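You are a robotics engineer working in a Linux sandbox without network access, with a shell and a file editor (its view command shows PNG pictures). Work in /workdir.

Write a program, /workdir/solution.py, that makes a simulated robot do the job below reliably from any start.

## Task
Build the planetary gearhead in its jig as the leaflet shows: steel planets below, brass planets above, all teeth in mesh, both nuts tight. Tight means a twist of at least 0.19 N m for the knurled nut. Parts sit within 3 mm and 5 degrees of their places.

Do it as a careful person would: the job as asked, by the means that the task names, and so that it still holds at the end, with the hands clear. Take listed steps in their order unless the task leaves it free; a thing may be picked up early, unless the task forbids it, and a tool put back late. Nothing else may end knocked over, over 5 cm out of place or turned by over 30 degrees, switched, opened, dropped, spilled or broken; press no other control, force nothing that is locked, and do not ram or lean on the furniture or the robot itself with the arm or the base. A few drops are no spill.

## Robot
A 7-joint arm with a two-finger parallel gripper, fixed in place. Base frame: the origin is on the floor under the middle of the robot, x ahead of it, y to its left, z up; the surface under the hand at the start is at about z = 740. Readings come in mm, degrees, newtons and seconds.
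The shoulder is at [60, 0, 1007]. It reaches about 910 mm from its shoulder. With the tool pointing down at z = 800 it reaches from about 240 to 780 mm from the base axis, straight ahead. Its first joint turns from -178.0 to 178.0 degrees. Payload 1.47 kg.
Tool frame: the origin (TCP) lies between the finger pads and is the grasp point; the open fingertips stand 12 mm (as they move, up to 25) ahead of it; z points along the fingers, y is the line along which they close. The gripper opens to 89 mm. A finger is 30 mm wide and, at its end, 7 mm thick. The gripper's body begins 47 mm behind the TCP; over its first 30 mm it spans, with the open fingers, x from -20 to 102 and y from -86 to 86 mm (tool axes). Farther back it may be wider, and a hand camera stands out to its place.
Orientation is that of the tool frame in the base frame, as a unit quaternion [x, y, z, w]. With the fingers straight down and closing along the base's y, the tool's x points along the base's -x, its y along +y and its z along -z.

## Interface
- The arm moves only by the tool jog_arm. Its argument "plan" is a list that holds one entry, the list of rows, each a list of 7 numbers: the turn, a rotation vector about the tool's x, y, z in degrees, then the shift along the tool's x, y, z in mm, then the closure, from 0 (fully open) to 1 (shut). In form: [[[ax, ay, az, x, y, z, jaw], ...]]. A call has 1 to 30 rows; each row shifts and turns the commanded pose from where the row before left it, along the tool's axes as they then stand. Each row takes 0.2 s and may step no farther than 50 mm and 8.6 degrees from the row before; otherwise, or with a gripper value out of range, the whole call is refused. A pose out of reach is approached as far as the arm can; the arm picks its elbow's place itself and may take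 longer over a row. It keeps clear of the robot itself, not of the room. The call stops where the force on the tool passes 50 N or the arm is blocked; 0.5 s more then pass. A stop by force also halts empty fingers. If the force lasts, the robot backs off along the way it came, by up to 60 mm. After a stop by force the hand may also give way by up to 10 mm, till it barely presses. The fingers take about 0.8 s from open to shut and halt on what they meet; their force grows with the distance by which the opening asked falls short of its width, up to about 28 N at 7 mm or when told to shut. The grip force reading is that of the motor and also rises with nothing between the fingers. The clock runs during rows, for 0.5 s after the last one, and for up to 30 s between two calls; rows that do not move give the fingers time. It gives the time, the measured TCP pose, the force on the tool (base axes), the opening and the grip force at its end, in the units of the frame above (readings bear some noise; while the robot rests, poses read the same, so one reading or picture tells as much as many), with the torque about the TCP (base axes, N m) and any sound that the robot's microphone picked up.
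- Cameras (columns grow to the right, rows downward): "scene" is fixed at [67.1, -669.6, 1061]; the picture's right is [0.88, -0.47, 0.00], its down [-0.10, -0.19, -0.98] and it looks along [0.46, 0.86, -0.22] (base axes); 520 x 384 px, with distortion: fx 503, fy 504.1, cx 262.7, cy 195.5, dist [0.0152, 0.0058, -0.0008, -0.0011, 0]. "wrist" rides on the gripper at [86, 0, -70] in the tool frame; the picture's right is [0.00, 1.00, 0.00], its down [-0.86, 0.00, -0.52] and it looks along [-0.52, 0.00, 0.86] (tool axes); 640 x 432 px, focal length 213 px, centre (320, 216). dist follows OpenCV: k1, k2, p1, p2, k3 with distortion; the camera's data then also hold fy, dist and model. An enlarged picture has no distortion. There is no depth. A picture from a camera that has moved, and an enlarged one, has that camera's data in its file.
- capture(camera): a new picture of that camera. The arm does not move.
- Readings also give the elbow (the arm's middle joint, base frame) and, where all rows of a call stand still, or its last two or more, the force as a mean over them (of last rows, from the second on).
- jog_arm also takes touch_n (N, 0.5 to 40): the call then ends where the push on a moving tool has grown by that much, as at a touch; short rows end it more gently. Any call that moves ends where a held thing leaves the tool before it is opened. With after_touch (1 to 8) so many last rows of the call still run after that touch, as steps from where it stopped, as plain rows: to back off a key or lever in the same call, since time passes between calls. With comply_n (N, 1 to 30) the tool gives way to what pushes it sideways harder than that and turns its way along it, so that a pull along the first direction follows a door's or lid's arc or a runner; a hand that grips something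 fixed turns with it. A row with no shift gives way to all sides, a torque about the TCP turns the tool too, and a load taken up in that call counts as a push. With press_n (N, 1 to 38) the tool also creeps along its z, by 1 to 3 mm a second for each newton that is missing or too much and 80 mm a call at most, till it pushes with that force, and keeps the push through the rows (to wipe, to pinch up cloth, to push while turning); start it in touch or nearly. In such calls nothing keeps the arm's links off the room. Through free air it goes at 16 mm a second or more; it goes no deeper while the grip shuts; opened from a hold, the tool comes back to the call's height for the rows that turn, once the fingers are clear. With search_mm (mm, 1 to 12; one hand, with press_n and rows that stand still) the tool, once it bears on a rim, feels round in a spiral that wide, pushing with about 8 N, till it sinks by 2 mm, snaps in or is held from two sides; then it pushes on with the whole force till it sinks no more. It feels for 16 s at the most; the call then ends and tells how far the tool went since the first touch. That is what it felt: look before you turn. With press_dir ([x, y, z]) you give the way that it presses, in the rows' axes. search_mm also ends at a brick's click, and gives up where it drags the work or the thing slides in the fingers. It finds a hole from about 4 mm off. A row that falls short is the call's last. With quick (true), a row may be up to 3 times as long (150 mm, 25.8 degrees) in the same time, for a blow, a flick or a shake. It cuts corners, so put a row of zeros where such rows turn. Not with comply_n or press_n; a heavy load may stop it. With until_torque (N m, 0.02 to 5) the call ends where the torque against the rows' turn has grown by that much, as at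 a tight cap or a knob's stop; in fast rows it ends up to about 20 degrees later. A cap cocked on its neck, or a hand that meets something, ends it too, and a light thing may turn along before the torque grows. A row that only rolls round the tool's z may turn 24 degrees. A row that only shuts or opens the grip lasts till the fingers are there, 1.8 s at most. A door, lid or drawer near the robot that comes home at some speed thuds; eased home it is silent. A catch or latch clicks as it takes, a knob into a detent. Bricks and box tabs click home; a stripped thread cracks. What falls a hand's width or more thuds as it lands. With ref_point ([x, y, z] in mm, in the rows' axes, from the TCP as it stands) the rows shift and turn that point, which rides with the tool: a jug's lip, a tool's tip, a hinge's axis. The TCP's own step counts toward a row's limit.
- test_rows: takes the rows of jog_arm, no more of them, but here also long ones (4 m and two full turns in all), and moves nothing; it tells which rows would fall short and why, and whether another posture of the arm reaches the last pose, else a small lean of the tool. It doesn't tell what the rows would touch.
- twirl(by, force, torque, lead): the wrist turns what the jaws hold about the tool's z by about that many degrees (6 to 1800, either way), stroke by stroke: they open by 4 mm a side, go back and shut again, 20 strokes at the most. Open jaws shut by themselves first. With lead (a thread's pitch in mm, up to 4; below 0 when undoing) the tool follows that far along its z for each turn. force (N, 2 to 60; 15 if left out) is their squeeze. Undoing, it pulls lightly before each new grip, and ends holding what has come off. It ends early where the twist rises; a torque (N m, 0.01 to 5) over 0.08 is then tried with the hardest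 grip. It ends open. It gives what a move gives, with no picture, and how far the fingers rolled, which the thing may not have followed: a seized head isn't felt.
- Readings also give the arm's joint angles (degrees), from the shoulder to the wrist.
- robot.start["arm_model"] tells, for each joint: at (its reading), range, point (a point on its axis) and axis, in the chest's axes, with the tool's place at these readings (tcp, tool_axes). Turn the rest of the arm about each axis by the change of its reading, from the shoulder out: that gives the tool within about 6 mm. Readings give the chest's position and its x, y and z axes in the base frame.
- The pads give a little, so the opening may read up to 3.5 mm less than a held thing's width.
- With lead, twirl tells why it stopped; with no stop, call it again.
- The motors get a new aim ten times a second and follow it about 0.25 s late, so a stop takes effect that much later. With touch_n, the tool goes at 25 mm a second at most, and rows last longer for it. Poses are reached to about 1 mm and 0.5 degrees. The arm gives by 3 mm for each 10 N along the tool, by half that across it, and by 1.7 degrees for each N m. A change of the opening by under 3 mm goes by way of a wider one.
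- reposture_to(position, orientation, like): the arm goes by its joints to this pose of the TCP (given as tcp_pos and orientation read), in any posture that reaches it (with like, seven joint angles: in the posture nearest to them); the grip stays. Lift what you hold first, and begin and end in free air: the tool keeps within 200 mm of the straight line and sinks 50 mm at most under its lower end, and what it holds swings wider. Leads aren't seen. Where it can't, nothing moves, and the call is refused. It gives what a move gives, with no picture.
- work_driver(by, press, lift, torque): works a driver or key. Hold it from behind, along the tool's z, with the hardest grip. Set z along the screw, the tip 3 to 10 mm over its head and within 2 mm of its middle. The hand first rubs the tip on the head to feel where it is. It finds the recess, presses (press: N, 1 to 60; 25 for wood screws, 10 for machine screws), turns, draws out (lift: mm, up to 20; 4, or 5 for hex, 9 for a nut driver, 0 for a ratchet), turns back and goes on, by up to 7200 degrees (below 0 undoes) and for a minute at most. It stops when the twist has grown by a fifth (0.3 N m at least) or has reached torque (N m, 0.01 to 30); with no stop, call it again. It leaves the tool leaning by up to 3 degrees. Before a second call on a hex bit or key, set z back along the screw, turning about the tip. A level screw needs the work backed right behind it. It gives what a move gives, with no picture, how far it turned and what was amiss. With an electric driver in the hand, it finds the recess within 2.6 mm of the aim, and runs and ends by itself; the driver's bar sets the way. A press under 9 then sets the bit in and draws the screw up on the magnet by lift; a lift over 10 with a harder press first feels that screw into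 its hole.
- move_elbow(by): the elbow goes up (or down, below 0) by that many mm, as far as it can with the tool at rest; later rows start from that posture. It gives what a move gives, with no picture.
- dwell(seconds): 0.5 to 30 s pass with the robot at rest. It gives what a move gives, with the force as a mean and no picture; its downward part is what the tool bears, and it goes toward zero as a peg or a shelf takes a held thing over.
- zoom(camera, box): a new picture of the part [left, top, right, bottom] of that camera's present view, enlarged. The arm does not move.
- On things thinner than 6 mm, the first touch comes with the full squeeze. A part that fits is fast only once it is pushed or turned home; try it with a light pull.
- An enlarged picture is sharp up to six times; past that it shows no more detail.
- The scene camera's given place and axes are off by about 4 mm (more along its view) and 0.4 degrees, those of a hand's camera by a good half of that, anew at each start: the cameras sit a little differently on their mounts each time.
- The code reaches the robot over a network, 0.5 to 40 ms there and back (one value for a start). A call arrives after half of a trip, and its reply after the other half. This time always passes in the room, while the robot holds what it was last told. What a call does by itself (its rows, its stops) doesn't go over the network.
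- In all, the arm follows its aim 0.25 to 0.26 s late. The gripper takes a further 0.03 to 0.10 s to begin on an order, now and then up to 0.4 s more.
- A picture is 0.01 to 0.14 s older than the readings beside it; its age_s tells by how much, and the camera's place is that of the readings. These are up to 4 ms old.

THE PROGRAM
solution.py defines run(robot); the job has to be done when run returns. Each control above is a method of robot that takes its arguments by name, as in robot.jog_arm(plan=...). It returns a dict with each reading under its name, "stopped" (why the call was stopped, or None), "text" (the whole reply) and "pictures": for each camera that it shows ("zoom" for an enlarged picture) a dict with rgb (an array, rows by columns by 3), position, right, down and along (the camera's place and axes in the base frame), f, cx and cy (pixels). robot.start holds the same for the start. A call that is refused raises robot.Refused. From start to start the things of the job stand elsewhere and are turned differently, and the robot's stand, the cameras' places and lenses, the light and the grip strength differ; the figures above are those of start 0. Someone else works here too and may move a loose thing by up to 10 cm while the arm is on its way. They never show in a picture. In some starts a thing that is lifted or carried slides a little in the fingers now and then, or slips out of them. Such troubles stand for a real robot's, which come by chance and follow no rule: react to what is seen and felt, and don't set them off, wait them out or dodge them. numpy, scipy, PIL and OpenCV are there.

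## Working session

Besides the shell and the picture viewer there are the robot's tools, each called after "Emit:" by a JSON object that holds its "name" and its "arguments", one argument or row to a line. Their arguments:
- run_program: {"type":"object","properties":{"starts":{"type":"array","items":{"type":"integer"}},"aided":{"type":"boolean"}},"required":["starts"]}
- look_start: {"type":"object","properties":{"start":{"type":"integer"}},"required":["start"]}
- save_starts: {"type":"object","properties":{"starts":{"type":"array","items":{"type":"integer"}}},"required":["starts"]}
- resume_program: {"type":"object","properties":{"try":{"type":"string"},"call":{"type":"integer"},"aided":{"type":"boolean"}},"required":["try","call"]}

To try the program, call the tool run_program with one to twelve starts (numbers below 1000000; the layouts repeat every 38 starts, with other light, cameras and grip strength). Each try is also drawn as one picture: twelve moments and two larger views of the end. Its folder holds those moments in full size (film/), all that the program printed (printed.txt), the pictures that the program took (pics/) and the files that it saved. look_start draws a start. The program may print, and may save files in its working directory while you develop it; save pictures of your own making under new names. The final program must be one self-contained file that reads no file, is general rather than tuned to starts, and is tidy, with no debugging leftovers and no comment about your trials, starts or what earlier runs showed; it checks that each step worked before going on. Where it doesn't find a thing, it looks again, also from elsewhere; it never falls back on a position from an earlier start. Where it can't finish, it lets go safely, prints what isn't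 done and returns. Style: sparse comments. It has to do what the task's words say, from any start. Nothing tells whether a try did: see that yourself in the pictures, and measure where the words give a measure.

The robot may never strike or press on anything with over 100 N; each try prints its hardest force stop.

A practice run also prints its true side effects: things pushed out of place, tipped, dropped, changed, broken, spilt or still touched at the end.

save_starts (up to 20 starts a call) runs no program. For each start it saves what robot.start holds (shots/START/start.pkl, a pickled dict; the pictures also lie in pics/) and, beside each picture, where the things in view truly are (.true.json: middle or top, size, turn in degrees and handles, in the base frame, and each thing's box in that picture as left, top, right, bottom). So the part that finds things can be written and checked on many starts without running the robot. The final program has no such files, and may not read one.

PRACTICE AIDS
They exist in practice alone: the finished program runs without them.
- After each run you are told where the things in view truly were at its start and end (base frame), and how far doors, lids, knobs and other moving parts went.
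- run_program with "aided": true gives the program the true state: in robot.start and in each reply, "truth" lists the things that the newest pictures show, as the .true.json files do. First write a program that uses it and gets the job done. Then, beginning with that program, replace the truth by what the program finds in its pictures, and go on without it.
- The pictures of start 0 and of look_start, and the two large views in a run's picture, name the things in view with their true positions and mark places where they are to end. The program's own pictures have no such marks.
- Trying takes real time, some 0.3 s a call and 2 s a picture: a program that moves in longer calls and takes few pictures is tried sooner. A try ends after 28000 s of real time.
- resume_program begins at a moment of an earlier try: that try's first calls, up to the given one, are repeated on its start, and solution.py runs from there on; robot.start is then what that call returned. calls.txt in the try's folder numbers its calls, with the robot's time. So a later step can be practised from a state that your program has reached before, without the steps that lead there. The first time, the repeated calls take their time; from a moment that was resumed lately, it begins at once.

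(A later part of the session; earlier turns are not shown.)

```bash
cd /workdir; cat dev/b_find.py; cat dev/z_log.py dev/t6.py dev/build.sh
```

```text
# ---------------------------------------------------------------- finding things

ANY_WAY_FIT = 0.33


class Plan:
    """A square grid over a piece of the bench."""

    def __init__(self, low, high, step):
        self.step = step
        self.xy = np.stack(np.meshgrid(np.arange(low[0], high[0], step), np.arange(low[1], high[1], step)), -1)

    @staticmethod
    def under(view, step):
        corners = view.on_plane(np.array([[0, 0], [0, 1], [1, 0], [1, 1]]) * view.size, BENCH_Z)[:, :2]
        below = view.camera.p[:2]
        return Plan(np.maximum(corners.min(0), below - 380), np.minimum(corners.max(0), below + 380), step)

    def at(self, z):
        return np.dstack([self.xy, np.broadcast_to(z, self.xy.shape[:2])])

    def draw(self, view, z, image):
        pixels = view.project(self.at(z))
        return view.sample(pixels, image), view.inside(pixels, 2)


def edge_field(rgb):
    """Edge strength (0 to 1) times the cosine and the sine of twice the edges' direction."""
    gx, gy = cv2.Sobel(rgb, -1, 1, 0) / 4, cv2.Sobel(rgb, -1, 0, 1) / 4
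    c, s = cv2.transform(gx * gx - gy * gy, np.ones((1, 3))), cv2.transform(gx * gy, np.full((1, 3), 2.0))
    size = np.sqrt(cv2.magnitude(c, s)) + 1e-3
    return [v / (size * (size + 12.0)) for v in (c, s)]


def circle_score(field, radii):
    n = int(max(radii)) + 3
    x, y = np.meshgrid(np.arange(-n, n + 1.0), np.arange(-n, n + 1.0))
    band = sum(np.exp(-((np.hypot(x, y) - r) / 0.7) ** 2) / np.sqrt(r) for r in radii)
    band, turn = band / band.sum(), 2 * np.arctan2(y, x)
    return sum(cv2.filter2D(f, -1, (band * w).astype(np.float32), borderType=cv2.BORDER_CONSTANT)
               for f, w in zip(field, (np.cos(turn), np.sin(turn))))


def colour_name(rgb):
    r, g, b = rgb + 6.0
    if r > 1.22 * b and r > 0.92 * g:
        return 'brass'
    if b > 1.22 * max(r, g):
        return 'blue'
    return 'green' if g > 1.2 * r and g > b else 'grey'


def colour_at(view, points):
    return np.median(view.sample(view.project(points)), axis=0)


def has_colour(view, kind, pose):
    face = [polar(r, a, kind.face) for r in np.linspace(*kind.patch, 3) for a in range(5, 360, 20)]
    colour = colour_at(view, pose.apply(face))
    if kind is SUN:
        gear = SHAPES['gear'].seen_from(pose.inverse().apply(view.camera.p))[0]
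        if colour_at(view, pose.apply(gear)).sum() > 0.45 * colour.sum():
            return False
    return colour_name(colour) == kind.colour


def crispness(shape, view, pose):
    """Edge strength across the model's edges less that along them, so that clutter counts for nothing."""
    points, tangents, ridge = shape.seen_from(pose.inverse().apply(view.camera.p))
    points, tangents = pose.apply(points), tangents @ pose.R.T
    seen = view.inside(view.project(points), 5)
    across = view.response(points, tangents, ridge, np.array([-0.15, 0, 0.15]))[0].max(-1)
    along = view.response(points, np.cross(tangents, unit(points - view.camera.p)), ridge & False, np.zeros(1))[0]
    return float((np.where(ridge, across, across - along[:, 0]) * seen).sum() / max(seen.sum(), 0.7 * len(seen)))


def shows(view, part):
    """Whether the view takes in the part's middle, from steeply enough."""
    rim = part.face + [polar(min(part.kind.radius, 22), a) for a in range(0, 360, 60)]
    return view.inside(view.project(rim), 3).all() and unit(view.camera.p - part.face)[2] > 0.74


def candidates(view, kinds, foot, least):
    """Things of these kinds that the round edges and the colours in the view suggest."""
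    plan, fields, out = Plan.under(view, 0.7), {}, []
    for kind in kinds:
        z = foot + round(kind.face)
        if z not in fields:
            rgb, seen = plan.draw(view, z, view.smooth)
            fields[z] = [f * seen for f in edge_field(rgb)]
        score = circle_score(fields[z], np.array(kind.circles) / plan.step)
        peaks = np.argwhere((score >= cv2.dilate(score, np.ones((15, 15)))) & (score > least))
        parts = [Part(kind, upright([*plan.xy[i, j], foot]), score[i, j]) for i, j in peaks]
        parts = [p for p in parts if shows(view, p) and has_colour(view, kind, p.pose)]
        out += sorted(parts, key=lambda p: -p.fit)[:kind.count + 5]
    return out


def judge(part, views, sigma=STANDING, reaches=(1.2, 0.8, 0.5), shape=None):
    """Fits the part to all views that show it, and rates the fit."""
    shape, views = shape or part.kind.shape, [v for v in views if shows(v, part)]
    if not views:
        return Part(part.kind, part.pose, 0.0)
    pose, _ = refine(shape, views, part.pose, sigma, reaches)
    fits = [crispness(shape, v, pose) * has_colour(v, part.kind, pose) for v in views]
    return Part(part.kind, pose, (np.mean(fits) * 0.8 + max(fits) * 0.2) / part.kind.usual, part.astray)


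def face_about(part, view):
    kind = part.kind
    part.pose = best_of(kind.shape, [view], turned(part.pose, kind.period / 2, min(3.0, 90 / kind.radius)), 0.3)


def recognise(views, kinds, foot, known=(), propped=False):
    """Rated guesses at the things in the views; a propped thing may stand a little raised and tilted."""
    out = list(known)
    for view in views:
        for part in candidates(view, kinds, foot, 0.3 if propped else 0.38):
            kind = part.kind
            if any(p.kind is kind and p.fit > 0.7 and np.linalg.norm(p.pose.p - part.pose.p) < 4 for p in out):
                continue
            face_about(part, view)
            if propped:
                part = judge(part, [view], (50, 50, 5, 5, 5, 50), (2.0, 1.2, 0.8, 0.5))
            if crispness(kind.shape, view, part.pose) > 0.25 * kind.usual:
                out.append(judge(part, views, FREE, (3.0, 2.0, 1.2, 0.8, 0.5)) if propped else judge(part, views))
    return [p for p in out if not p.fallen and p.pose.p[2] > BENCH_Z - 5]


def axes_round(step):
    """Turns that point a part's axis evenly in all directions."""
    return [rot(polar(tilt, a)) for tilt in np.linspace(0, 180, 2 * round(90 / step) + 1)
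            for a in np.linspace(0, 360, int(360 / step * np.sin(np.radians(tilt))) + 1, endpoint=False)]


class Sketch:
    """A view's edges, coarse and smeared, to rate rough poses quickly."""

    def __init__(self, view, spot):
        self.view, shrink = view, min(1.0, view.depth(spot) / view.f / 0.6)
        small = cv2.resize(view.smooth, None, fx=shrink, fy=shrink, interpolation=cv2.INTER_AREA)
        self.field = cv2.GaussianBlur(np.dstack(edge_field(small)), (0, 0), 1.5)
        self.f, self.centre = np.float32(view.f * shrink), np.float32((view.centre + 0.5) * shrink - 0.5)

    def rate(self, shape, pose, shifts):
        view, camera = self.view, self.view.camera
        points, tangents, _ = shape.seen_from(pose.inverse().apply(camera.p))
        points = pose.apply(points)
        along = view.project(points + tangents @ pose.R.T) - view.project(points)
        turn = 2 * np.arctan2(along[:, 1], along[:, 0])
        d = np.float32(camera.inverse().apply(points)).T[:, None] + np.float32(shifts @ camera.R).T[..., None]
        x, y = d[:2] * (self.f / d[2]) + self.centre[:, None, None]
        field = cv2.remap(self.field, x, y, cv2.INTER_LINEAR).reshape(len(shifts), -1)
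        return field @ np.float32(np.c_[-np.cos(turn), -np.sin(turn)].ravel()) / np.sqrt(len(points))


def surface(points, places, radius):
    """Height of the highest point within the radius of each place."""
    groups = cKDTree(points[:, :2]).query_ball_point(places[..., :2].reshape(-1, 2), radius)
    return np.array([points[group, 2].max(initial=0.0) for group in groups])


def resting_places(kind, spot, span, points, bench):
    """Places for a part's middle, each with the height of a surface on which it might rest there."""
    step = 2.0 if span < 50 else 2.5
    grid = np.array([[spot[0] + x, spot[1] + y, bench] for x in spread(span, step) for y in spread(span, step)
                     if np.hypot(x, y) < 1.1 * span])
    places, levels = [grid], np.round((points[:, 2] - bench) / 4)
    for level in np.unique(levels):
        z = surface(points[levels == level], grid, 0.6 * kind.body.size)
        places.append(np.c_[grid[:, :2], z][z > 0])
    return np.vstack([p + UP * rise for p in places for rise in ((0, 7, 14) if kind.period == 180 else (0,))])


def recognise_any_way(views, kind, spot, span, things, bench):
    """The best guess at a part in any attitude near the spot, on the bench or on the known things."""
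    body, sketches = kind.body, [Sketch(view, spot) for view in views]
    solid = np.vstack([p.tops for p in things if p.kind is not RING or kind is RING])
    places = resting_places(kind, spot, span, np.vstack([p.tops for p in things]), bench)
    depth = surface(solid, places, 3.5) - places[:, 2]
    rough, tried, out = [], [], []
    for R in axes_round(np.clip(250 / body.size, 9, 18)):
        rise = -((body.round_points - body.middle) @ R[2]).min()
        pose, free = Pose(spot - R @ body.middle, R), places[depth < rise + 2] + UP * rise - spot
        for shifts in np.array_split(free, len(free) // 1500 + 1):
            score = sum(sketch.rate(body.lathe, pose, shifts) for sketch in sketches)
            rough.append((score.max(), Part(kind, pose.shifted(shifts[score.argmax()]))))
    for _, part in sorted(rough, key=lambda guess: -guess[0]):
        if len(tried) < 6 + span // 5 and not any(
                p.pose.R[:, 2] @ part.pose.R[:, 2] > 0.94 and np.linalg.norm(p.middle - part.middle) < 6 for p in tried):
            tried.append(part)
    for part in tried:
        pose = refine(body.lathe, views, part.pose, (9, 9, 4, 9, 9, 9), (3.0, 2.0, 1.2, 0.8))[0]
        pose = max(turned(pose, kind.period / 2, 3), key=lambda p: sum(rate(body.shape, v, [p], 0.3) for v in views))
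        pose = refine(body.shape, views, pose, FREE, (1.2, 0.8, 0.5))[0]
        if kind.either_way and pose.tilt > 90:
            pose = pose * Pose(2 * body.middle, FLIP)
        part = Part(kind, pose, np.mean([crispness(body.shape, v, pose) for v in views]) / ANY_WAY_FIT, True)
        inner = pose.apply(0.85 * (body.shape.points - body.middle) + body.middle)
        if (pose.apply(body.points)[:, 2].min() > bench - 3.5 and part.middle[2] > surface(solid, part.middle, 3.5) - 2
                and kind.colour in [colour_name(colour_at(v, inner)) for v in views]):
            out.append(part)
    return max(out, key=lambda p: p.fit + 0.1 * (not p.fallen), default=Part(kind, Pose(spot), 0.0))


def sort_out(guesses, views, counts, rank):
    """The best guesses that do not explain the same spot, no more of a kind than there are."""
    out = []
    for part in sorted(guesses, key=rank, reverse=True):
        view = min(views, key=lambda v: np.linalg.norm(v.camera.p - part.face))
        rivals = [p for p in out if np.linalg.norm(p.face - part.face) < 150]
        if (part.fit > 0.5 and sum(p.kind is part.kind for p in out) < counts[part.kind]
                and not any(p.clashes(part, view) for p in rivals)):
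            out.append(part)
    return out


class Ground:
    """Where bare bench has been seen, and the tall things (leaflet, bin) behind it."""

    def __init__(self):
        self.plan = Plan((150, -750), (1100, 750), 2.0)
        self.bare = np.zeros(self.plan.xy.shape[:2], bool)
        self.yellow = self.bare.copy()
        self.tall = np.zeros((0, 3))

    def bare_in(self, view):
        """Large smooth patches of the bench's colour; also what is yellow."""
        rgb, seen = self.plan.draw(view, BENCH_Z, cv2.GaussianBlur(view.smooth, (0, 0), 1.0) + 10)
        rough = cv2.morphologyEx(np.log(rgb), cv2.MORPH_GRADIENT, np.ones((3, 3))).max(-1) > 0.16
        count, patch = cv2.connectedComponents((seen & ~rough).astype(np.uint8), connectivity=4)
        green = (rgb[..., 1] > 1.2 * rgb[..., 0]) & (rgb[..., 1] > rgb[..., 2])
        size, greens = np.bincount(patch.ravel(), minlength=count), np.bincount(patch[green], minlength=count)
        bare = ((size > 500) & (greens > 0.25 * size))[patch] & (patch > 0)
        return bare, seen & (rgb[..., :2].min(-1) > 1.7 * rgb[..., 2])

    def strangers(self, views, things, kind):
        """Spots where something of about the kind's size that is none of the things hides the bench, likeliest first."""
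        found, corner, step = [], self.plan.xy[0, 0], self.plan.step
        for view in views:
            eye, known = view.camera.p, np.zeros(self.bare.shape, np.uint8)
            for thing in things:
                points = np.vstack([thing.tops, thing.tops * [1, 1, 0] + UP * BENCH_Z])
                shade = eye + (points - eye) * (BENCH_Z - eye[2]) / (points[:, 2:] - eye[2])
                cv2.fillConvexPoly(known, cv2.convexHull(np.int32((shade[:, :2] - corner) / step + 0.5)), 1)
            left = ~self.bare_in(view)[0] & (cv2.dilate(known, np.ones((7, 7))) == 0)
            left = cv2.morphologyEx(left.astype(np.uint8), cv2.MORPH_OPEN, np.ones((5, 5)))
            _, _, stats, centres = cv2.connectedComponentsWithStats(left)
            for area, centre in zip(stats[1:, 4] * step ** 2, centres[1:]):
                share, spot = area / (2 * kind.body.size + 6) ** 2, np.r_[corner + centre * step, BENCH_Z]
                if share < 3 and spot[0] > 250 and unit(eye - spot)[2] > 0.68:
                    found.append((min(share, 1 / share, 0.5), spot + (eye - spot) * 12 / (eye[2] - BENCH_Z)))
        spots = []
        while found:
            group = max(([f for f in found if np.linalg.norm(f[1] - spot) < 20] for _, spot in found),
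                        key=lambda group: sum(weight for weight, _ in group))
            spots.append(np.mean([spot for _, spot in group], axis=0))
            found = [f for f in found if np.linalg.norm(f[1] - spots[-1]) > 25]
        return spots

    def add(self, views):
        for view in views:
            bare, yellow = self.bare_in(view)
            self.bare |= bare
            self.yellow |= yellow
        disc = cv2.getStructuringElement(cv2.MORPH_ELLIPSE, (41, 41))
        covered = cv2.morphologyEx((~self.bare).astype(np.uint8), cv2.MORPH_OPEN, disc) > 0
        behind = covered & (self.plan.xy[..., 0] > 740)
        inward = cv2.distanceTransform(behind.astype(np.uint8), cv2.DIST_L2, 5) * self.plan.step
        height = np.minimum(2.3 * inward, 300)
        walls = cv2.morphologyEx((self.yellow & behind).astype(np.uint8), cv2.MORPH_OPEN, np.ones((7, 7)))
        height = np.maximum(height, 110.0 * cv2.dilate(walls, np.ones((9, 9))))
        self.tall = self.plan.at(BENCH_Z + height)[::3, ::3][((height > 0) & (inward < 150))[::3, ::3]]


class Hold:
    """How a part sits between the fingers. pose is in the tool's frame.

    One picture tells depth poorly, so depth is taken from the moment of the grip unless the part has slid since.
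    """

    def __init__(self, part, view, width):
        self.kind, self.width = part.kind, width
        self.shape = SHAPES['shaft'] if part.kind is SUN and not part.fallen else part.shape
        self.spin = 0.01 if part.kind in (SUN, NUT) or part.fallen else 6
        pose = self.fit(view, turned(part.pose, self.spin, 2), 1.6, False)
        self.pose, self.crisp = view.tool.inverse() * pose, crispness(self.shape, view, pose)
        self.bias = self.fit(view, [pose], 0, True).inverse() * pose

    def fit(self, view, poses, span, free):
        pose = best_of(self.shape, [view], shifted(poses, span, 0.4, view.tool.R[:, :2]), 0.16)
        depth = 3.0 if self.kind is not SUN else 0.2
        sigma = (50, 50, depth, 0.3, 4, self.spin) if free else (50, 50, 0.02, 0.2, 0.2, self.spin)
        return refine(self.shape, [view], pose, sigma, (0.8, 0.5, 0.35, 0.35), view.tool.R)[0]

    def update(self, view):
        """Measures anew; returns by how many degrees the part has tipped, or 90 if it cannot be made out."""
        old = view.tool * self.pose
        pose = self.fit(view, turned(old, self.spin, 2), 1.2, False)
        crisp = crispness(self.shape, view, pose)
        if np.linalg.norm(pose.p - old.p) > 0.4 or crisp < 0.7 * self.crisp:
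            middle = Pose(old.apply(UP * self.kind.face))
            tipped = [middle * Pose([0, 0, 0], rot(a * view.tool.R[:, 1])) * middle.inverse() * old
                      for a in spread(24, 8)]
            slid = best_of(self.shape, [view], shifted([old], 9, 0.5, view.tool.R[:, ::2]), 0.25)
            tries = [self.fit(view, poses, span, True) for poses, span in (([pose], 4.0), ([slid], 0.8), (tipped, 4.0))]
            fits = [crispness(self.shape, view, p) * w for p, w in zip(tries, (1.0, 0.97, 0.9))]
            pose, crisp = tries[int(np.argmax(fits))] * self.bias, max(fits)
        if crisp < 0.5 * self.crisp:
            return 90.0
        self.pose = view.tool.inverse() * pose
        return Pose(pose.p, old.R.T @ pose.R).tilt




# ---- development logging
import pickle as _pk, time as _time, os as _os
np.set_printoptions(precision=2, suppress=True, linewidth=220)
_LOG = []
_FITS = []


class _Rec:
    def __init__(self, robot, replay=None, upto=0):
        self._r, self.Refused = robot, robot.Refused
        self._replay, self._upto, self._n = replay, upto, 0
        self.start = replay[0][2] if replay else robot.start
        _LOG.append(('start', {}, self.start))

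    def __getattr__(self, name):
        def call(**k):
            self._n += 1
            if self._n <= self._upto:
                n, _, out = self._replay[self._n]
                assert n == name, ('replay differs', self._n, n, name)
                if isinstance(out, str):
                    _LOG.append((name, k, out))
                    raise self.Refused(out)
                out = dict(out)
                out['pictures'] = {c: dict(p, rgb=cv2.imdecode(p['rgb'], 1)) for c, p in out['pictures'].items()}
            else:
                try:
                    out = getattr(self._r, name)(**k)
                except self.Refused as e:
                    _LOG.append((name, k, str(e)))
                    raise
            keep = dict(out)
            keep['pictures'] = {c: dict(p, rgb=cv2.imencode('.png', np.asarray(p['rgb']))[1]) for c, p in out.get('pictures', {}).items()}
            _LOG.append((name, k, keep))
            return out
        return call


def note(*a):
    print('[%d]' % (len(_LOG) - 1), *[round(float(x), 2) if isinstance(x, (float, np.floating)) else x for x in a])


def keep_fit(tag, kind, view, pose):
    _FITS.append((tag, kind, len(_LOG) - 1, view.camera.p, view.camera.R, pose.p, pose.R))


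_run = run


def run(robot):
    replay = _pk.load(open(REPLAY[0], 'rb'))[0] if REPLAY else None
    t = _time.time()
    try:
        _run(_Rec(robot, replay, REPLAY[1] if REPLAY else 0))
    finally:
        _pk.dump((_LOG, _FITS), open('log.pkl', 'wb'))
        print('real', round(_time.time() - t), 's, cpu', round(_time.process_time()))
NAMES = {'output housing': HOUSING, 'output carrier': OUTPUT, 'middle carrier': MIDDLE, 'sun gear': SUN,
         'steel planet gear': STEEL, 'brass planet gear': BRASS, 'toothed ring': RING, 'input cover': COVER, 'knurled nut': NUT}
_Job = Job


class Job(_Job):
    def find_jig(self):
        super().find_jig()
        here = [p.pose.p[:2] for p in self.loose if p.kind is HOUSING][0]
        key = min(DROPS, key=lambda k: apart(np.array(k), here))
        self.drops = dict(DROPS[key]) if apart(np.array(key), here) < 8 else {}
        self.rng = np.random.default_rng(int(self.jig.p[0]))
        note('DROPS', {k.name: v for k, v in self.drops.items()})

    def truth(self, kind, tag):
        seen = self.robot.capture(camera='scene')['truth']
        note('TRUTH', tag, kind.name, [(t['centre'], t['tilt']) for t in seen if NAMES.get(t['name']) is kind])

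    def set_down(self):
        kind = self.part.kind
        super().set_down()
        self.truth(kind, 'set down')

    def insert(self, target, rise):
        arm, kind = self.arm, self.part.kind
        mode = self.drops.pop(kind, None)
        if mode:
            if mode == 'jig':
                aim = self.tool_for(target.shifted(polar(self.rng.uniform(15, 40), self.rng.uniform(0, 360))))
                aim = aim.at_height(self.safe_height(aim))
            else:
                site = self.free_spots(self.part)[0]
                aim = Aim.pitched(site, azimuth(site) + 90 * np.sign(arm.aim.heading - azimuth(site)), mode)
                aim = aim.at_height(self.safe_height(aim) + 35)
            self.travel(aim)
            arm.set_gap(arm.gap + 15)
            arm.run(arm.still(3))
            arm.set_gap(0)
            self.truth(kind, 'dropped')
            self.check_grip()
        super().insert(target, rise)


#!/bin/bash
# usage: build.sh taskfile [run_dir call]
cd /workdir
{ cat dev/a_vision.py dev/b_arm.py dev/b_parts.py dev/b_find.py ${1:-dev/c_task.py}; if [ -n "$2" ]; then echo "REPLAY = ('$(ls -d /workdir/runs/$2*)/log.pkl', $3)"; else echo "REPLAY = None"; fi; cat dev/z_log.py; } > solution.py
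python3 -m py_compile solution.py
```

```bash
cd /workdir; sed -n 1,400p dev/c_task.py
```

```text
# ---------------------------------------------------------------- the work cell

THINGS = PARTS + (STAND,)
FOOT = SHOULDER * [1, 1, 0] + UP * BENCH_Z


def risk(room):
    return float(np.exp(-room / 2.0))


def near(points, centre, radius=150.0):
    return points[np.linalg.norm((points - centre)[:, :2], axis=1) < radius]


def apart(a, b):
    return float(np.linalg.norm((a - b)[:2]))


class Cell:
    """Keeps track of the things on the bench and moves the hand among them."""

    def __init__(self, robot):
        self.robot, self.arm, self.ground = robot, Arm(robot), Ground()
        self.jig = None
        self.loose, self.built, self.memory = [], [], []
        self.part = self.hold = None
        self.lost, self.failed = {}, []
        self.turns = itertools.cycle((90, -90, 0))

    @property
    def bench(self):
        return self.jig.p[2] if self.jig else BENCH_Z

    @property
    def stud_top(self):
        return self.bench + 26 + HOUSING.height

    def obstacles(self, *without):
        return np.vstack([self.ground.tall] + [p.tops for p in self.loose + self.built if p not in without])

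    def safe_heights(self, aims, floor=0.0):
        """For each aim, the least height at which the hand and what it holds are clear of everything."""
        arm, opening = self.arm, OPEN * (1 - self.arm.jaw)
        boxes = hand_boxes(0, max(opening, arm.gap))
        boxes[0, 4] = tip_ahead(min(opening, arm.gap) if self.part is None else arm.gap)
        if self.part:
            body = self.hold.pose.apply(self.part.kind.body.points)
            boxes = np.vstack([boxes, [body[:, 0].min() - 3, body[:, 0].max() + 3, -1,
                                       np.abs(body[:, 1]).max() + 3, body[:, 2].max() + 1]])
        points, heights = self.obstacles(), []
        for aim in aims:
            local, z = near(points, aim.p, 280), self.bench + floor + 12 + aim.p[2] - lowest(aim, boxes)
            while clearance(aim.at_height(z), boxes, local) < 12 and z < BENCH_Z + 320:
                z += 5
            heights.append(z)
        return np.array(heights)

    def safe_height(self, aim):
        return self.safe_heights([aim])[0]

    def check_grip(self):
        arm, part = self.arm, self.part
        if part:
            part.pose = arm.pose * self.hold.pose
        if part and arm.gap < self.hold.width - 2.5:
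            arm.run(arm.still(4))
            if arm.gap > 2.5:
                raise Trouble(f'the {part.kind.label} has shifted in the fingers')
            self.lost[part.kind], self.part = part.middle, None
            raise Trouble(f'the {part.kind.label} slipped out of the fingers')

    def travel(self, aim):
        """Goes to the aim over all that is or may have been put in the way; a part is carried low and calmly."""
        arm, start = self.arm, self.arm.aim
        way, turn = apart(aim.p, start.p), abs(aim.heading - start.heading) + np.linalg.norm(aim.lean - start.lean)
        floor = max([p.kind.height for p in self.loose] + [0]) if way > 60 else 0
        stops = [start.toward(aim, t) for t in np.linspace(0, 1, int(np.hypot(way / 22, turn / 7.5)) + 2)]
        z = self.safe_heights(stops, floor)
        if self.part:
            z = np.max([z, np.r_[z[1:], aim.p[2]], np.r_[start.p[2], z[:-1]]], axis=0)
            z = np.minimum(np.maximum.accumulate(z), np.maximum.accumulate(z[::-1])[::-1])
            arm.move(*[a.at_height(h).pulled_in() for a, h in zip(stops, z)], aim, step=25)
        else:
            arm.move(*[a.at_height(max(z.max(), a.p[2])).pulled_in() for a in (start, aim)], aim)
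        self.check_grip()
        if np.linalg.norm(arm.pose.p - aim.p) > 12:
            raise Trouble(f'the arm fell short of its aim ({arm.stopped})')

    def rise(self):
        """Goes up and draws in, clear of everything."""
        arm, turn = self.arm, azimuth(self.arm.aim.p)
        z = max(self.safe_height(arm.aim), arm.aim.p[2], self.stud_top + 40)
        heading = turn + np.clip(arm.aim.heading - turn, -120, 120)
        arm.move(arm.aim.at_height(z).pulled_in(), Aim(FOOT + polar(450, turn, 290), heading))

    def view_from(self, point, heading, height, back=0.0, side=0.0, roll=0.0):
        if abs(self.arm.joints[2]) > 32 and not self.part:
            self.rise()
            self.arm.unwind(self.arm.aim)
            note('unwound', self.arm.joints)
        aim = Aim([0, 0, 0], heading, polar(roll, heading))
        eye = point + rot(aim.lean) @ rot_z(heading) @ [back, side, height]
        aim = aim.shifted(eye - aim.R @ CAMERA).pulled_in()
        while self.safe_height(aim) > BENCH_Z + 200 and aim.stretch() > 500:
            aim = aim.shifted(polar(-15, azimuth(aim.p)))
        self.travel(aim.at_height(max(aim.p[2], self.safe_height(aim))).pulled_in())

    def two_views(self, point, height, radius, turn=0.0):
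        heading = azimuth(point) + wrap(np.clip(self.arm.aim.heading - azimuth(point), -120, 120) + turn, 241)
        first, views = np.sign((self.arm.pose.p - point) @ polar(1, heading + 90)) or 1, []
        for side in (first, -first):
            self.view_from(point, heading, height, 0.5 * radius, 0.22 * height * side)
            views.append(self.arm.look(point, radius))
        return views

    def sweep(self):
        """Pictures of the whole bench, each time with the hand turned another way."""
        views, turn = [], next(self.turns)
        for bearing in np.linspace(45, -45, 7) * (1 if self.arm.pose.p[1] > 0 else -1):
            aim = Aim([0, 0, 0], bearing + turn)
            aim = aim.shifted(FOOT + polar(540, bearing, 330) + polar(50, bearing + turn) - aim.R @ CAMERA)
            if not views:
                if self.jig:
                    self.rise()
                self.arm.unwind(aim)
            if np.linalg.norm(self.arm.pose.p - aim.p) > 10:
                self.travel(aim)
            views += [self.arm.look(FOOT + polar(r, bearing), 145) for r in (395, 690)]
        self.ground.add(views)
        return views

    def find_jig(self):
        """Finds the jig and, on its locators, the error of the camera's mount; then all loose things."""
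        for _ in range(3):
            views = self.sweep()
            found = sort_out(recognise(views, [JIG], BENCH_Z), views, {JIG: 1}, lambda p: p.fit)
            if not found:
                continue
            guess, close = found[0].pose, []
            top = guess.apply(UP * JIG_TOP)
            self.loose = [Part(HOUSING, guess.shifted([x, y, 0])) for x in (-90, 0, 90) for y in (-90, 0, 90)]
            for heading, *place in ((90, 175, 0, 0, 0), (90, 190, 86, 0, 20), (135, 260, 60, 0, 0),
                                    (30, 185, 40, 0, -20), (-30, 185, 40, 0, 20), (-90, 175, 0, 0, 0),
                                    (-135, 260, 100, 0, 0), (-90, 190, 86, 0, -20)):
                self.view_from(top, heading, *place)
                close.append(self.arm.look(top, 62))
            guess = judge(Part(JIG, guess), close[:1], reaches=(5, 3, 2, 1.2)).pose
            jig, mount, count, error = calibrate(close, guess, np.zeros(6))
            note('jig', jig.p, jig.yaw, mount, count, error)
            self.loose = []
            if count >= 12 and error < 0.3:
                self.jig, self.arm.mount, self.built = jig, mount, [Part(JIG, jig)]
                for view in views:
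                    view.correct(mount)
                return self.take_stock(views)
            self.rise()
        raise Trouble('the jig was not found')

    def missing(self, kind):
        return kind.count - sum(p.kind is kind for p in self.loose + self.built + [self.part] if p)

    def rank(self, part):
        """The fit, raised or lowered by what close looks at that spot have shown."""
        credit = sum(c for kind, face, c in self.memory if kind is part.kind and np.linalg.norm(face - part.face) < 8)
        return min(part.fit, 1.0) + 0.1 * part.fit + float(np.clip(credit, -0.6, 0.4))

    def take_stock(self, views):
        """Brings the list of loose things up to date with a sweep, or with a close pair of views."""
        close = len(views) == 2
        counts = {k: k.count - sum(p.kind is k for p in self.built + [self.part] if p) for k in THINGS}
        kinds = [k for k in THINGS if counts[k] > 0]
        unseen = [p for p in self.loose if (close or p.astray) and not (close and all(shows(v, p) for v in views))]
        expected = [p for p in self.loose if p not in unseen]

        def choose(guesses):
            free = [p for p in guesses if not any(
                apart(p.face, q.face) < 150 and q.clashes(p, min(views, key=lambda v: apart(v.camera.p, p.face)))
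                for q in self.built)]
            self.loose = sort_out(free + unseen, views, counts, lambda p: self.rank(p) - 0.3 * (p in unseen))
            return guesses

        guesses = choose(recognise(views, kinds, self.bench, [judge(p, views) for p in expected]))
        doubtful = [k for k in kinds if sum(p.kind is k and (p.fit > 0.65 or p in unseen) for p in self.loose) < counts[k]]
        if doubtful:
            choose(recognise(views, doubtful, self.bench + 8, guesses, True))
        if close:
            seen = [p for p in self.loose if p not in unseen]
            self.memory += [(p.kind, p.face, 0.3) for p in seen if p.fit > 0.8]
            self.memory += [(p.kind, p.face, -0.4) for p in expected
                            if not any(q.kind is p.kind and apart(p.face, q.face) < 8 for q in seen)]
        note('stock', len(self.loose), [k.name for k in doubtful], ' '.join('%s %.2f%s' % (p.kind.name[:3], p.fit, '*' * p.astray) for p in self.loose if p not in unseen))
        for p in self.loose:
            if p not in unseen and close:
                keep_fit('stock', p.kind.name, views[-1], p.pose)

    def scan(self, kind, spot, span):
        """Looks from four sides for a part that may lie any way up and on other things."""
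        things = self.loose + self.built
        top = surface(np.vstack([p.tops for p in things]), spot, 0.5 * span)[0]
        spot = np.r_[spot[:2], max(self.bench + 12, min(top, self.stud_top - 25))]
        radius = span + 0.7 * kind.radius + 6
        views = [view for turn in (0, 90) for view in self.two_views(spot, max(190, 2.4 * radius), radius, turn)]
        part = recognise_any_way(views, kind, spot, span, things, self.bench)
        note('scan', kind.name, spot, span, part.middle, 'tilt', part.pose.tilt, 'fit', part.fit)
        keep_fit('scan', kind.name, views[-1], part.pose)
        if part.fit < 0.58:
            return None
        if not part.fallen:
            part.astray = part.pose.p[2] > self.bench + 2.5
            part.pose = upright(part.pose.p if part.astray else [*part.pose.p[:2], self.bench], part.pose.yaw)
            face_about(part, views[-1])
            part = judge(part, views, (50, 50, 50, 3, 3, 50) if part.astray else STANDING, (2.0, 1.2, 0.8, 0.5))
        self.loose.append(part)
        return part

    def search(self, kind):
        """Looks for a missing part where it was lost, all over the bench, then on the things near where it was lost.

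        Returns it if it took a close look to find it.
        """
        hint = self.lost.get(kind)
        for wide in (True,) if hint is None else (False, True):
            views = self.sweep() if wide else self.two_views(
                np.r_[hint[:2], self.bench + 60 * (apart(hint, self.jig.p) < 70)], 280, 130)
            self.take_stock(views)
            if not self.missing(kind):
                return None
            spots = self.ground.strangers(views, self.loose + self.built, kind)[:3]
            spots = [(spot, 20 + 0.7 * kind.body.size) for spot in spots]
            if not wide and self.built[1:] and apart(hint, self.jig.p) < 70:
                spots.append((self.jig.p, 52))
            if wide and hint is not None:
                things = [p for p in self.loose + self.built[:1] if p.kind.radius > 20]
                spots += [(p.tops.mean(0), min(p.kind.radius, 80))
                          for p in sorted(things, key=lambda p: apart(p.pose.p, hint))[:3]]
            for spot, span in spots:
                part = self.scan(kind, spot, span)
                if part:
                    return part
        return None

    def locate(self, kind):
        """A freshly seen loose part of that kind; one that has gone astray comes first."""
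        def choose(parts):
            return max(parts, key=lambda p: 999 * p.astray + 200 * min(p.fit, 0.8) - apart(p.pose.p, self.jig.p),
                       default=None)

        self.lost.update({p.kind: p.middle for p in self.loose if p.fallen})
        self.loose = [p for p in self.loose if not p.fallen]
        for attempt in range(5):
            part = self.search(kind) if self.missing(kind) else None
            if not self.missing(kind):
                self.lost.pop(kind, None)
            if part:
                return part
            part = choose([p for p in self.loose if p.kind is kind])
            if not part:
                continue
            views = self.two_views(part.pose.p, 250, 85, 70 * (attempt > 0))
            self.ground.add(views)
            self.take_stock(views)
            part = choose([p for p in self.loose if p.kind is kind and all(shows(v, p) for v in views)])
            if part and part.fit < 0.75:
                self.loose.remove(part)
                part = self.scan(kind, part.middle, 14)
            if part:
                return part
        raise Lost(f'no {kind.label} was found')

    def free_spots(self, part):
        """Spots on the bench, the roomy ones near the part first."""
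        spots = np.array([FOOT + polar(r, a) for r in range(360, 640, 20) for a in range(-42, 43, 3)])
        spots = spots[spots[:, 0] > 400] * [1, 1, 0] + UP * self.bench
        room = cKDTree(self.obstacles()[:, :2]).query(spots[:, :2])[0] - part.kind.radius
        return spots[np.argsort(0.04 * np.linalg.norm(spots - part.middle, axis=1) - np.minimum(room, 55))]


# ---------------------------------------------------------------- handling

class Hand(Cell):
    """Picks parts up and puts them in place."""

    def place_costs(self, kind, target, offset, points, slack):
        boxes, out = hand_boxes(kind.width, kind.width + slack), {}
        for heading in kind.grips:
            aim = Aim.of(target * grip_of(kind, heading, offset))
            if aim.in_reach():
                out[heading] = (risk(clearance(aim, boxes, points)) + 0.004 * abs(offset)
                                + 2e-4 * abs(aim.heading - azimuth(aim.p)))
        return out

    def pick_cost(self, part, grip, points, width):
        aim, boxes = Aim.of(part.pose * grip), hand_boxes(width, width + 8)
        if not (aim.in_reach() and aim.backed(25).in_reach()) or lowest(aim, boxes) < self.bench + 0.3:
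            return np.inf
        tried = sum(np.linalg.norm(aim.p - a.p) < 12 and abs(wrap(aim.heading - a.heading)) < 25 for a in self.failed)
        return risk(clearance(aim, boxes, points) - 2) + 2e-4 * abs(aim.heading - azimuth(aim.p)) + 0.3 * tried

    def direct_grip(self, part, target, slack):
        """The grip that suits both the part's place and its target, that target turned to suit, and the pick's cost."""
        kind, points, options = part.kind, self.obstacles(part), []
        here, there = near(points, part.pose.p), near(points, target.p)
        for offset in (0, 3, -3, 6, -6) if kind in (STEEL, BRASS) else (0,):
            places = self.place_costs(kind, target, offset, there, slack)
            for heading in kind.grips:
                pick = self.pick_cost(part, grip_of(kind, heading, offset), here, kind.width)
                pick += 0.004 * abs(wrap(heading, 180)) * (kind.period == 180)
                options += [(pick + cost, cost - min(places.values()) + pick, heading, offset, h - heading)
                            for h, cost in places.items() if (h - heading) % kind.period == 0]
        total, avoidable, heading, offset, turn = min(options)
        note('plan', kind.name, total, avoidable, heading, offset, turn)
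        return grip_of(kind, heading, offset), target * upright([0, 0, 0], turn), avoidable

    def any_grip(self, part, points):
        """The best grip for just moving the part, its width and its cost; the hand leans to reach far."""
        kind, options = part.kind, [(np.inf, 0, None, 0)]
        if part.fallen:
            grips = [option for handle in kind.body.handles for option in righting_grips(part, *handle)]
            for grip, width, cost in sorted(grips, key=lambda option: option[2]):
                if cost < options[-1][0]:
                    cost += self.pick_cost(part, grip, points, width)
                if cost < options[-1][0] and clearance(grip, hand_boxes(width + 4, width + 8), kind.body.points) > 0:
                    options.append((cost, len(options), grip, width))
            return options[-1][2], options[-1][3], options[-1][0]
        holds = [(None, kind.width, kind.grips)]
        if kind is HOUSING:
            holds += [(np.array([s * STUD, 0, 52.0]), 5, ANY) for s in (1, -1)]
        if kind in (RING, COVER):
            holds = [(None, kind.width, kind.grips + either_end(45, -45))]
        for (at, width, headings), lean in itertools.product(holds, range(0, 36, 4)):
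            for heading in headings if at is not None or kind is not HOUSING or not lean else ():
                if lean and abs(wrap(part.pose.yaw + heading - azimuth(part.pose.p))) > 65:
                    continue
                grip = grip_of(kind, heading, 0, lean, at, width)
                own = points if at is None else np.vstack([points, part.pose.apply(-at * [1, 1, 0] + UP * 95)])
                cost = self.pick_cost(part, grip, own, width) + 0.01 * lean
                options.append((cost, len(options), grip, width))
        cost, _, grip, width = min(options)
        return grip, width, cost

    def make_room(self, part):
        """Stands the part on a free spot within reach, or first moves a neighbour that is in the fingers' way."""
        def best(p, *without):
            return self.any_grip(p, near(self.obstacles(p, *without), p.pose.p, 220))

        options = [(best(part)[2], part)]
        if options[0][0] > 1.0:
            others = [p for p in self.loose if p is not part and p.kind is not STAND
                      and apart(p.pose.p, part.pose.p) < p.kind.radius + part.kind.radius + 45]
            options += [(best(p)[2] + best(part, p)[2] + 0.3, p) for p in others]
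        cost, part = min(options, key=lambda option: option[0])
        grip, width, _ = best(part)
        if not np.isfinite(cost):
            raise Trouble(f'the {part.kind.label} is out of reach')
        note('make room', part.kind.name, cost, Aim.of(part.pose * grip).heading, Aim.of(part.pose * grip).lean, grip.inverse().apply(part.kind.body.middle), standing(part.kind, grip.inverse()), width)
        self.pick(part, grip, width)
        self.set_down()

    def look_at(self, part):
        kind = part.kind
        if part.fallen:
            return self.arm.look(part.middle, kind.body.size + 8)
        if kind is SUN:
            return self.arm.look(part.pose.apply(UP * 21), 17)
        return self.arm.look(part.face, kind.radius + 5)

    def pick(self, part, grip, width):
        arm, kind = self.arm, part.kind
        rise = tip_ahead(width) + 10 - grip.inverse().apply(kind.body.points)[:, 2].min()
        arm.jaw = 1 - (width + 8) / OPEN
        self.failed.append(Aim.of(part.pose * grip))
        self.travel(self.failed[-1].backed(rise))
        view, old = self.look_at(part), part.pose
        pose, _ = refine(part.shape, [view], best_of(part.shape, [view], shifted([old], 2, 0.5), 0.2))
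        fit = crispness(part.shape, view, pose) / (ANY_WAY_FIT if part.fallen else kind.usual)
        keep_fit('before', kind.name, view, pose)
        note('before', kind.name, pose.p, pose.p - old.p, wrap(pose.yaw - old.yaw), 'fit', fit)
        if fit < 0.4:
            raise Trouble(f'the {kind.label} is no longer where it was')
        if not part.fallen:
            part.pose = Pose(pose.p, old.R) if kind is NUT else pose
        aim = Aim.of(part.pose * grip)
        arm.settle(aim.backed(min(rise, 25)))
        arm.glide(aim, touch_n=5)
        if np.linalg.norm(arm.pose.p - aim.p) > 3.5:
            arm.glide(aim.backed(rise))
            raise Trouble(f'the fingers met something beside the {kind.label}')
        arm.set_gap(0)
        note('gripped', arm.pose.p - aim.p, arm.gap, arm.force)
        if abs(arm.gap - width) > 3:
            arm.set_gap(max(width, arm.gap) + 8)
            arm.glide(aim.backed(rise))
            raise Trouble(f'the grip on the {kind.label} failed')
        view = self.look_at(part)
        self.loose.remove(part)
        self.failed.pop()
        self.part, self.hold = part, Hold(part, view, arm.gap)
        keep_fit('hand', kind.name, view, view.tool * self.hold.pose)
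        note('hold', kind.name, self.hold.pose.p - (view.tool.inverse() * part.pose).p, self.hold.crisp / kind.usual)
        self.lift()
```

```bash
cd /workdir; sed -n 400,760p dev/c_task.py
```

```text
        self.lift()

    def lift(self):
        """Draws the held part up gently: off the bench, or out of the stack and off the studs."""
        arm = self.arm
        self.check_grip()
        foot = self.part.pose.p
        by = self.stud_top + 3 - foot[2] if self.built[1:] and apart(foot, self.jig.p) < 60 else 15
        if by > 1:
            arm.glide(arm.aim.shifted(UP * by), step=8, comply=30 if by == 15 else 3)
            self.check_grip()

    def in_hand(self):
        """Measures whether the part has slid or tipped in the fingers."""
        self.check_grip()
        view, old = self.look_at(self.part), self.hold.pose
        tipped = self.hold.update(view)
        keep_fit('hand', self.part.kind.name, view, view.tool * self.hold.pose)
        note('hand', self.part.kind.name, self.hold.pose.p - old.p, rotvec(self.hold.pose.R @ old.R.T), 'crisp', crispness(self.hold.shape, view, view.tool * self.hold.pose) / self.hold.crisp, 'gap', self.arm.gap)
        if tipped > 6:
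            raise Trouble(f'the {self.part.kind.label} has tipped in the fingers')

    def tool_for(self, pose):
        return Aim.of(pose * self.hold.pose.inverse())

    def height_over(self, target):
        self.check_grip()
        return self.part.pose.p[2] - target.p[2]

    def release(self, slack):
        arm, part = self.arm, self.part
        if arm.gap < 2.5:
            self.check_grip()
        if arm.force[2] > 2.5:
            arm.glide(arm.aim.shifted(UP * 0.25 * arm.force[2]))
        arm.set_gap(arm.gap + slack)
        self.part = None
        arm.glide(arm.aim.backed(20), step=7)
        return part

    def free_place(self):
        """An aim that stands the held part on a free spot. The hand pitches sideways, where the wrist has room."""
        arm, part, held = self.arm, self.part, self.hold.pose
        pitch, _, below = standing(part.kind, held)
        boxes, points = hand_boxes(arm.gap, arm.gap + 8), self.obstacles()
        now = np.clip(arm.aim.heading - azimuth(arm.aim.p), -120, 120)
        turns = [now] * int(abs(pitch) < 12) + sorted((90, -90), key=lambda turn: abs(turn - now))
        for spot, turn in itertools.product(self.free_spots(part), turns):
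            aim = Aim.pitched(LEVEL, azimuth(spot) + turn, pitch)
            aim = aim.shifted(spot - (aim * held).apply(part.kind.body.middle))
            aim = aim.at_height(self.bench + max(below, aim.p[2] - lowest(aim, boxes)))
            if aim.in_reach() and clearance(aim, boxes, points) > 20:
                return aim
        raise Trouble('there is no free spot on the bench')

    def set_down(self):
        """Puts the held part on the bench, feeling for it."""
        arm = self.arm
        self.hold.width = arm.gap
        self.lift()
        for _ in range(3):
            aim = self.free_place()
            self.travel(aim.shifted(UP * 30))
            arm.glide(aim.shifted(-UP * 10), step=4, touch_n=3)
            self.check_grip()
            note('set down', arm.pose.p - aim.p, aim.p, aim.heading, aim.lean, arm.joints)
            if arm.pose.p[2] < aim.p[2] + 9:
                break
            self.take_stock(self.two_views(self.part.middle, 250, 85))
        part = self.release(8)
        if not part.fallen:
            part = Part(part.kind, upright([*part.pose.p[:2], self.bench], part.pose.yaw))
        self.loose.append(part)

    def fetch(self, kind, target, slack):
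        """Picks up a part of that kind; returns the target, turned to suit the grip."""
        for moves in range(5):
            part = self.locate(kind)
            if not part.fallen:
                grip, turned_target, cost = self.direct_grip(part, target, slack)
                if cost < (1.0 if moves < 3 else np.inf):
                    self.pick(part, grip, kind.width)
                    return turned_target
            self.make_room(part)
        raise Trouble(f'the {kind.label} could not be gripped')

    def feel_in(self, target):
        """From a stop short of the seat: gives way to the chamfers under a light push, then feels round."""
        arm = self.arm
        for options in ({'comply_n': 1}, {'search_mm': 2}):
            height = self.height_over(target)
            if 'search_mm' in options and apart(self.part.pose.p, target.p) > 0.8:
                above = self.tool_for(target.shifted(UP * (height + 3)))
                arm.glide(arm.aim.shifted(UP * 3))
                arm.settle(above)
                arm.glide(above.shifted(-UP * (height + 8)), step=2, comply=2, touch_n=4)
            for _ in range(4):
                if self.height_over(target) < 1.8:
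                    return self.in_hand()
                height = self.height_over(target)
                arm.press(6, 2 if 'search_mm' in options else 10, **options)
                note('press', options, self.height_over(target), self.part.pose.p - target.p, arm.force, arm.stopped[17:50])
                if self.height_over(target) > height - 2 and arm.force[2] > 3:
                    break
                options = {'comply_n': 1}

    def insert(self, target, rise):
        """Lowers the held part into its place; rise: the height over it at which the part is still free."""
        arm, kind = self.arm, self.part.kind
        for twist in (0, 0, 12) if kind in (MIDDLE, SUN) else (0, 0):
            place = target * upright([0, 0, 0], twist)
            clear = max(rise, self.stud_top + 3 - kind.face - place.p[2]) if self.built[1:] else rise
            self.travel(self.tool_for(place.shifted(UP * clear)))
            self.in_hand()
            above = self.tool_for(place.shifted(UP * rise))
            arm.settle(above)
            note('above', arm.pose.p - above.p, above.lean)
            arm.glide(above.shifted(-UP * (rise + 5)), step=3, comply=2, touch_n=5)
            note('insert', kind.name, self.height_over(place), self.part.pose.p - place.p, arm.force, arm.stopped[17:50])
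            if self.height_over(place) > 1.8:
                self.feel_in(place)
            if self.height_over(place) < 3.0 and apart(self.part.pose.p, place.p) < 5:
                return
            self.lift()
        raise Trouble(f'the {kind.label} would not go in')


# ---------------------------------------------------------------- the job

THREAD = 5.3
TIGHT = 0.21


class Job(Hand):
    def __init__(self, robot):
        super().__init__(robot)
        self.base = self.carrier = None
        self.planets = {}

    def level(self, z, turn=0.0):
        return self.base * upright(UP * z, turn)

    def pin_pose(self, i):
        """Where a planet goes, turned so that its teeth will meet those of the ring."""
        carrier, turn = self.carrier, self.carrier.pose.yaw - self.base.yaw
        return upright(carrier.pose.apply(polar(PIN_RADIUS, 120 * i, carrier.kind.face)), self.base.yaw - 2 * turn)

    def sun_pose(self, z):
        """The place between the planets, turned so that the teeth meet their gaps."""
        poses = [p.pose for p in self.planets.values()]
        middle = np.mean([p.p for p in poses], axis=0)
        turns = [2 * np.degrees(np.arctan2(*(p.p - middle)[1::-1])) - p.yaw + 15 for p in poses]
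        turn = np.degrees(np.angle(np.exp(12j * np.radians(turns)).sum())) / 12
        note('sun pose', middle - self.base.p, wrap(np.array(turns) - self.base.yaw, 30))
        return upright([*middle[:2], self.base.p[2] + z], turn)

    def middle_pose(self):
        pose = self.sun_pose(8.6)
        return upright(pose.p, self.base.yaw + 21 + wrap(pose.yaw - 15 - self.base.yaw - 21, 30))

    def measure_stage(self, views, *pins):
        """The top carrier and its planets, which turn and shift a little whenever they are touched."""
        carrier = self.carrier
        shape = carrier_shape(carrier.kind.face, [*self.planets, *pins])
        seed = upright([*self.base.p[:2], carrier.pose.p[2]], carrier.pose.yaw)
        pose = best_of(shape, views, shifted(turned(seed, 9, 1.5), 2, 0.4), 0.16)
        pose, fit = refine(shape, views, pose, (50, 50, 0.3, 1, 1, 50), (0.5, 0.35, 0.35))
        if fit > 0.25:
            carrier.pose = Pose([*pose.p[:2], carrier.pose.p[2]], pose.R)
        keep_fit('stage', carrier.kind.name, views[-1], carrier.pose)
        for i, planet in self.planets.items():
            pose = best_of(planet.kind.shape, views, turned(self.pin_pose(i), 15, 2))
            planet.pose = refine(planet.kind.shape, views, pose, STANDING, (0.5, 0.35))[0]
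            keep_fit('stage', planet.kind.name, views[-1], planet.pose)
        note('stage', carrier.face - self.base.p, 'yaw', carrier.pose.yaw - self.base.yaw, 'tilt', carrier.pose.tilt, 'fit', fit)

    def view_stack(self, z, turn=0.0):
        return self.two_views(np.r_[self.jig.p[:2], z], 175, 50 + 6 * (z > self.stud_top), turn)

    def inspect(self, kind, target):
        """The part as seen in its place, or None; a nut counts anywhere on its thread."""
        low, high = (-THREAD - 3.5, 3.0) if kind is NUT else (-3.5, 2.0)
        for turn in (0, 90):
            views = self.view_stack(target.p[2] + kind.face, turn)
            if kind in (STEEL, BRASS):
                self.measure_stage(views, min(range(3), key=lambda i: apart(self.pin_pose(i).p, target.p)))
            elif kind is RING:
                self.measure_stage(views)
            pose = target
            for span, step, heights in ((2.4, 0.4, [0]), (1.2, 0.4, np.arange(low + 0.5, 12))):
                spins = turned(pose, min(kind.period / 2, 15 if kind.period < 180 else 2), 2)
                poses = [p.shifted(UP * z) for p in shifted([pose], span, step) for z in heights]
                pose = best_of(kind.shape, views, poses, 0.2)
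                pose = best_of(kind.shape, views, [Pose(pose.p, p.R) for p in spins])
            sigma = (50, 50, 50, 1, 1, 50) if kind.period < 120 else FREE
            part = judge(Part(kind, pose), views, sigma, (0.8, 0.5, 0.35, 0.35))
            off = part.pose.p - target.p
            keep_fit('placed', kind.name, views[-1], part.pose)
            note('inspect', kind.name, off, 'yaw', wrap(part.pose.yaw - target.yaw), 'tilt', part.pose.tilt, 'fit', part.fit)
            if part.fit > 0.55 and low < off[2] < high and apart(off, 0) < 4 and part.pose.tilt < 4.5:
                return part
        return None

    def recover(self):
        """Frees the hand after a mishap."""
        for _ in range(3):
            try:
                return self.set_down() if self.part else None
            except Trouble as trouble:
                note('TROUBLE', trouble)
        if self.part:
            self.lost[self.part.kind] = self.part.middle
            self.release(8)

    def put(self, kind, place, rise, slack=6):
        """Fetches a part and puts it where place() says."""
        for attempt in range(7):
            try:
                if attempt and self.carrier and kind not in (COVER, NUT) and kind not in self.lost:
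                    self.measure_stage(self.view_stack(self.carrier.face[2] + 12, 90))
                target = self.fetch(kind, place(), slack)
                self.insert(target, rise)
                screwed = kind is NUT and self.screw(target, 4)
                self.built.append(self.release(slack))
                self.lost[kind] = self.built[-1].middle
                try:
                    part = Part(kind, target) if screwed else self.inspect(kind, target)
                finally:
                    self.built.pop()
                if part:
                    del self.lost[kind]
                    self.built.append(part)
                    return part
                note('TROUBLE not seen in place')
            except (Trouble, ValueError) as trouble:
                note('TROUBLE', repr(trouble), __import__('traceback').format_exc() if isinstance(trouble, ValueError) else '')
                self.robot.capture(camera='scene')
                self.recover()
        raise Lost(f'the {kind.label} is not in its place')

    def stage(self, carrier, kind):
        """Puts three planets on the carrier, in the order that leaves the fingers most room."""
        def cost(order):
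            total, points = 0.0, near(self.obstacles(), carrier.face, 130)
            for i in order:
                target = self.pin_pose(i)
                total += min(min(self.place_costs(kind, target, d, points, 4).values()) for d in (0, 3, -3, 6, -6))
                points = np.vstack([points, target.apply(kind.tops)])
            return total

        self.carrier, self.planets = carrier, {}
        for i in min(itertools.permutations(range(3)), key=cost):
            self.planets[i] = self.put(kind, lambda: self.pin_pose(i), 16, 4)

    def thread_top(self, side):
        return self.base * upright([side * STUD, 0, 53.3 + THREAD])

    def around(self, nut):
        """The hand upright about a nut, turned about as it is."""
        turn = azimuth(nut.p)
        heading = turn + np.clip(self.arm.aim.heading - turn, -ROLL_LIMIT, ROLL_LIMIT)
        return Aim(nut.p + grip_of(NUT, 0).p, heading)

    def twirl(self, by):
        arm = self.arm
        arm.read(self.robot.twirl(by=by, force=15, torque=0.28, lead=float(np.sign(by))))
        arm.jaw = 1.0 if arm.gap < NUT.width + 3 else 1 - arm.gap / OPEN
        note('twirl', arm.pose.p - self.base.p, arm.gap, arm.reply['text'].split('chest axes')[1].split('\n')[1:])
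        return arm.reply['fingers rolled']

    def screw(self, nut, calls):
        """Turns the nut between the fingers down; returns whether it came to a stop."""
        arm, rolled = self.arm, 0.0
        if self.part:
            arm.press(5, 6, comply_n=1)
        for _ in range(calls):
            rolled += abs(self.twirl(1800))
            if arm.stopped:
                return True
            height = max(nut.p[2] - rolled / 360, self.thread_top(1).p[2] - THREAD)
            aim = self.around(nut.shifted(UP * (height - nut.p[2])))
            if np.linalg.norm(aim.p - arm.pose.p) > 1.5:
                arm.settle(aim)
        return False

    def wring(self, nut):
        """Strokes with the hardest grip; returns whether the nut then bears the twist that counts as tight."""
        arm = self.arm
        for stroke in range(10):
            arm.set_gap(NUT.width + 10)
            start = Aim(self.around(nut).p, azimuth(nut.p) + 40 - 7 * stroke)
            if abs(start.heading - arm.aim.heading) > 8:
                arm.move(start)
            arm.settle(start)
            arm.set_gap(0)
            arm.run([[0, 0, 6, 0, 0, 0, arm.jaw]] * 8, until_torque=TIGHT if stroke > 3 else 2 * TIGHT)
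            note('wring', stroke, arm.gap, arm.pose.heading - start.heading, arm.reply['moment'], arm.stopped[:60])
            if 'torque' in arm.stopped:
                return True
        return False

    def tighten(self, side):
        """Makes sure that the nut is down on the cover and tight; one that has jammed high is first backed off."""
        arm, top = self.arm, self.thread_top(side)
        for attempt in range(3):
            nut = self.inspect(NUT, top)
            high = nut is not None and nut.pose.p[2] > top.p[2] - THREAD + 2.3
            place = top if high else top.shifted(-UP * THREAD)
            arm.jaw = 1 - (NUT.width + 10) / OPEN
            self.travel(self.around(place).backed(25))
            arm.settle(self.around(place).backed(15))
            arm.glide(self.around(place), touch_n=5)
            if high:
                self.twirl(-400)
                if arm.jaw == 1.0:
                    arm.press(5, 10, comply_n=1)
            if high or attempt:
                self.screw(place, 4 if high else 1)
            tight = not high and self.wring(place)
            arm.set_gap(NUT.width + 12)
            arm.glide(arm.aim.backed(20), step=7)
            if tight:
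                return True
        return False

    def build(self):
        self.find_jig()
        housing = self.put(HOUSING, lambda: self.jig.shifted(UP * 26), 22)
        self.base = upright(housing.pose.apply(UP * 28), housing.pose.yaw)
        self.stage(self.put(OUTPUT, lambda: self.level(-44.0, 24), 49), STEEL)
        self.put(RING, lambda: self.level(0), 72)
        self.stage(self.put(MIDDLE, self.middle_pose, 17), BRASS)
        self.put(RING, lambda: self.level(21.5), 51)
        self.put(SUN, lambda: self.sun_pose(29), 17)
        self.put(COVER, lambda: self.level(43), 29)
        for side in (1, -1)[:NUTS]:
            self.put(NUT, lambda: self.thread_top(side), 14, 0)
        if not all([self.tighten(side) for side in (1, -1)[:NUTS]]):
            raise Lost('a nut did not bear the twist asked for')


NUTS = 2


def run(robot):
    job = Job(robot)
    try:
        job.build()
    except (Trouble, Lost, ValueError, robot.Refused) as trouble:
        note(__import__('traceback').format_exc())
        job.recover()
        left = [k.label for k in PARTS if sum(p.kind is k for p in job.built) < k.count]
        print(f'Not finished: {trouble}. Not built in: {", ".join(left) or "nothing"}. The nuts may not be tight.')
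    job.rise()
```

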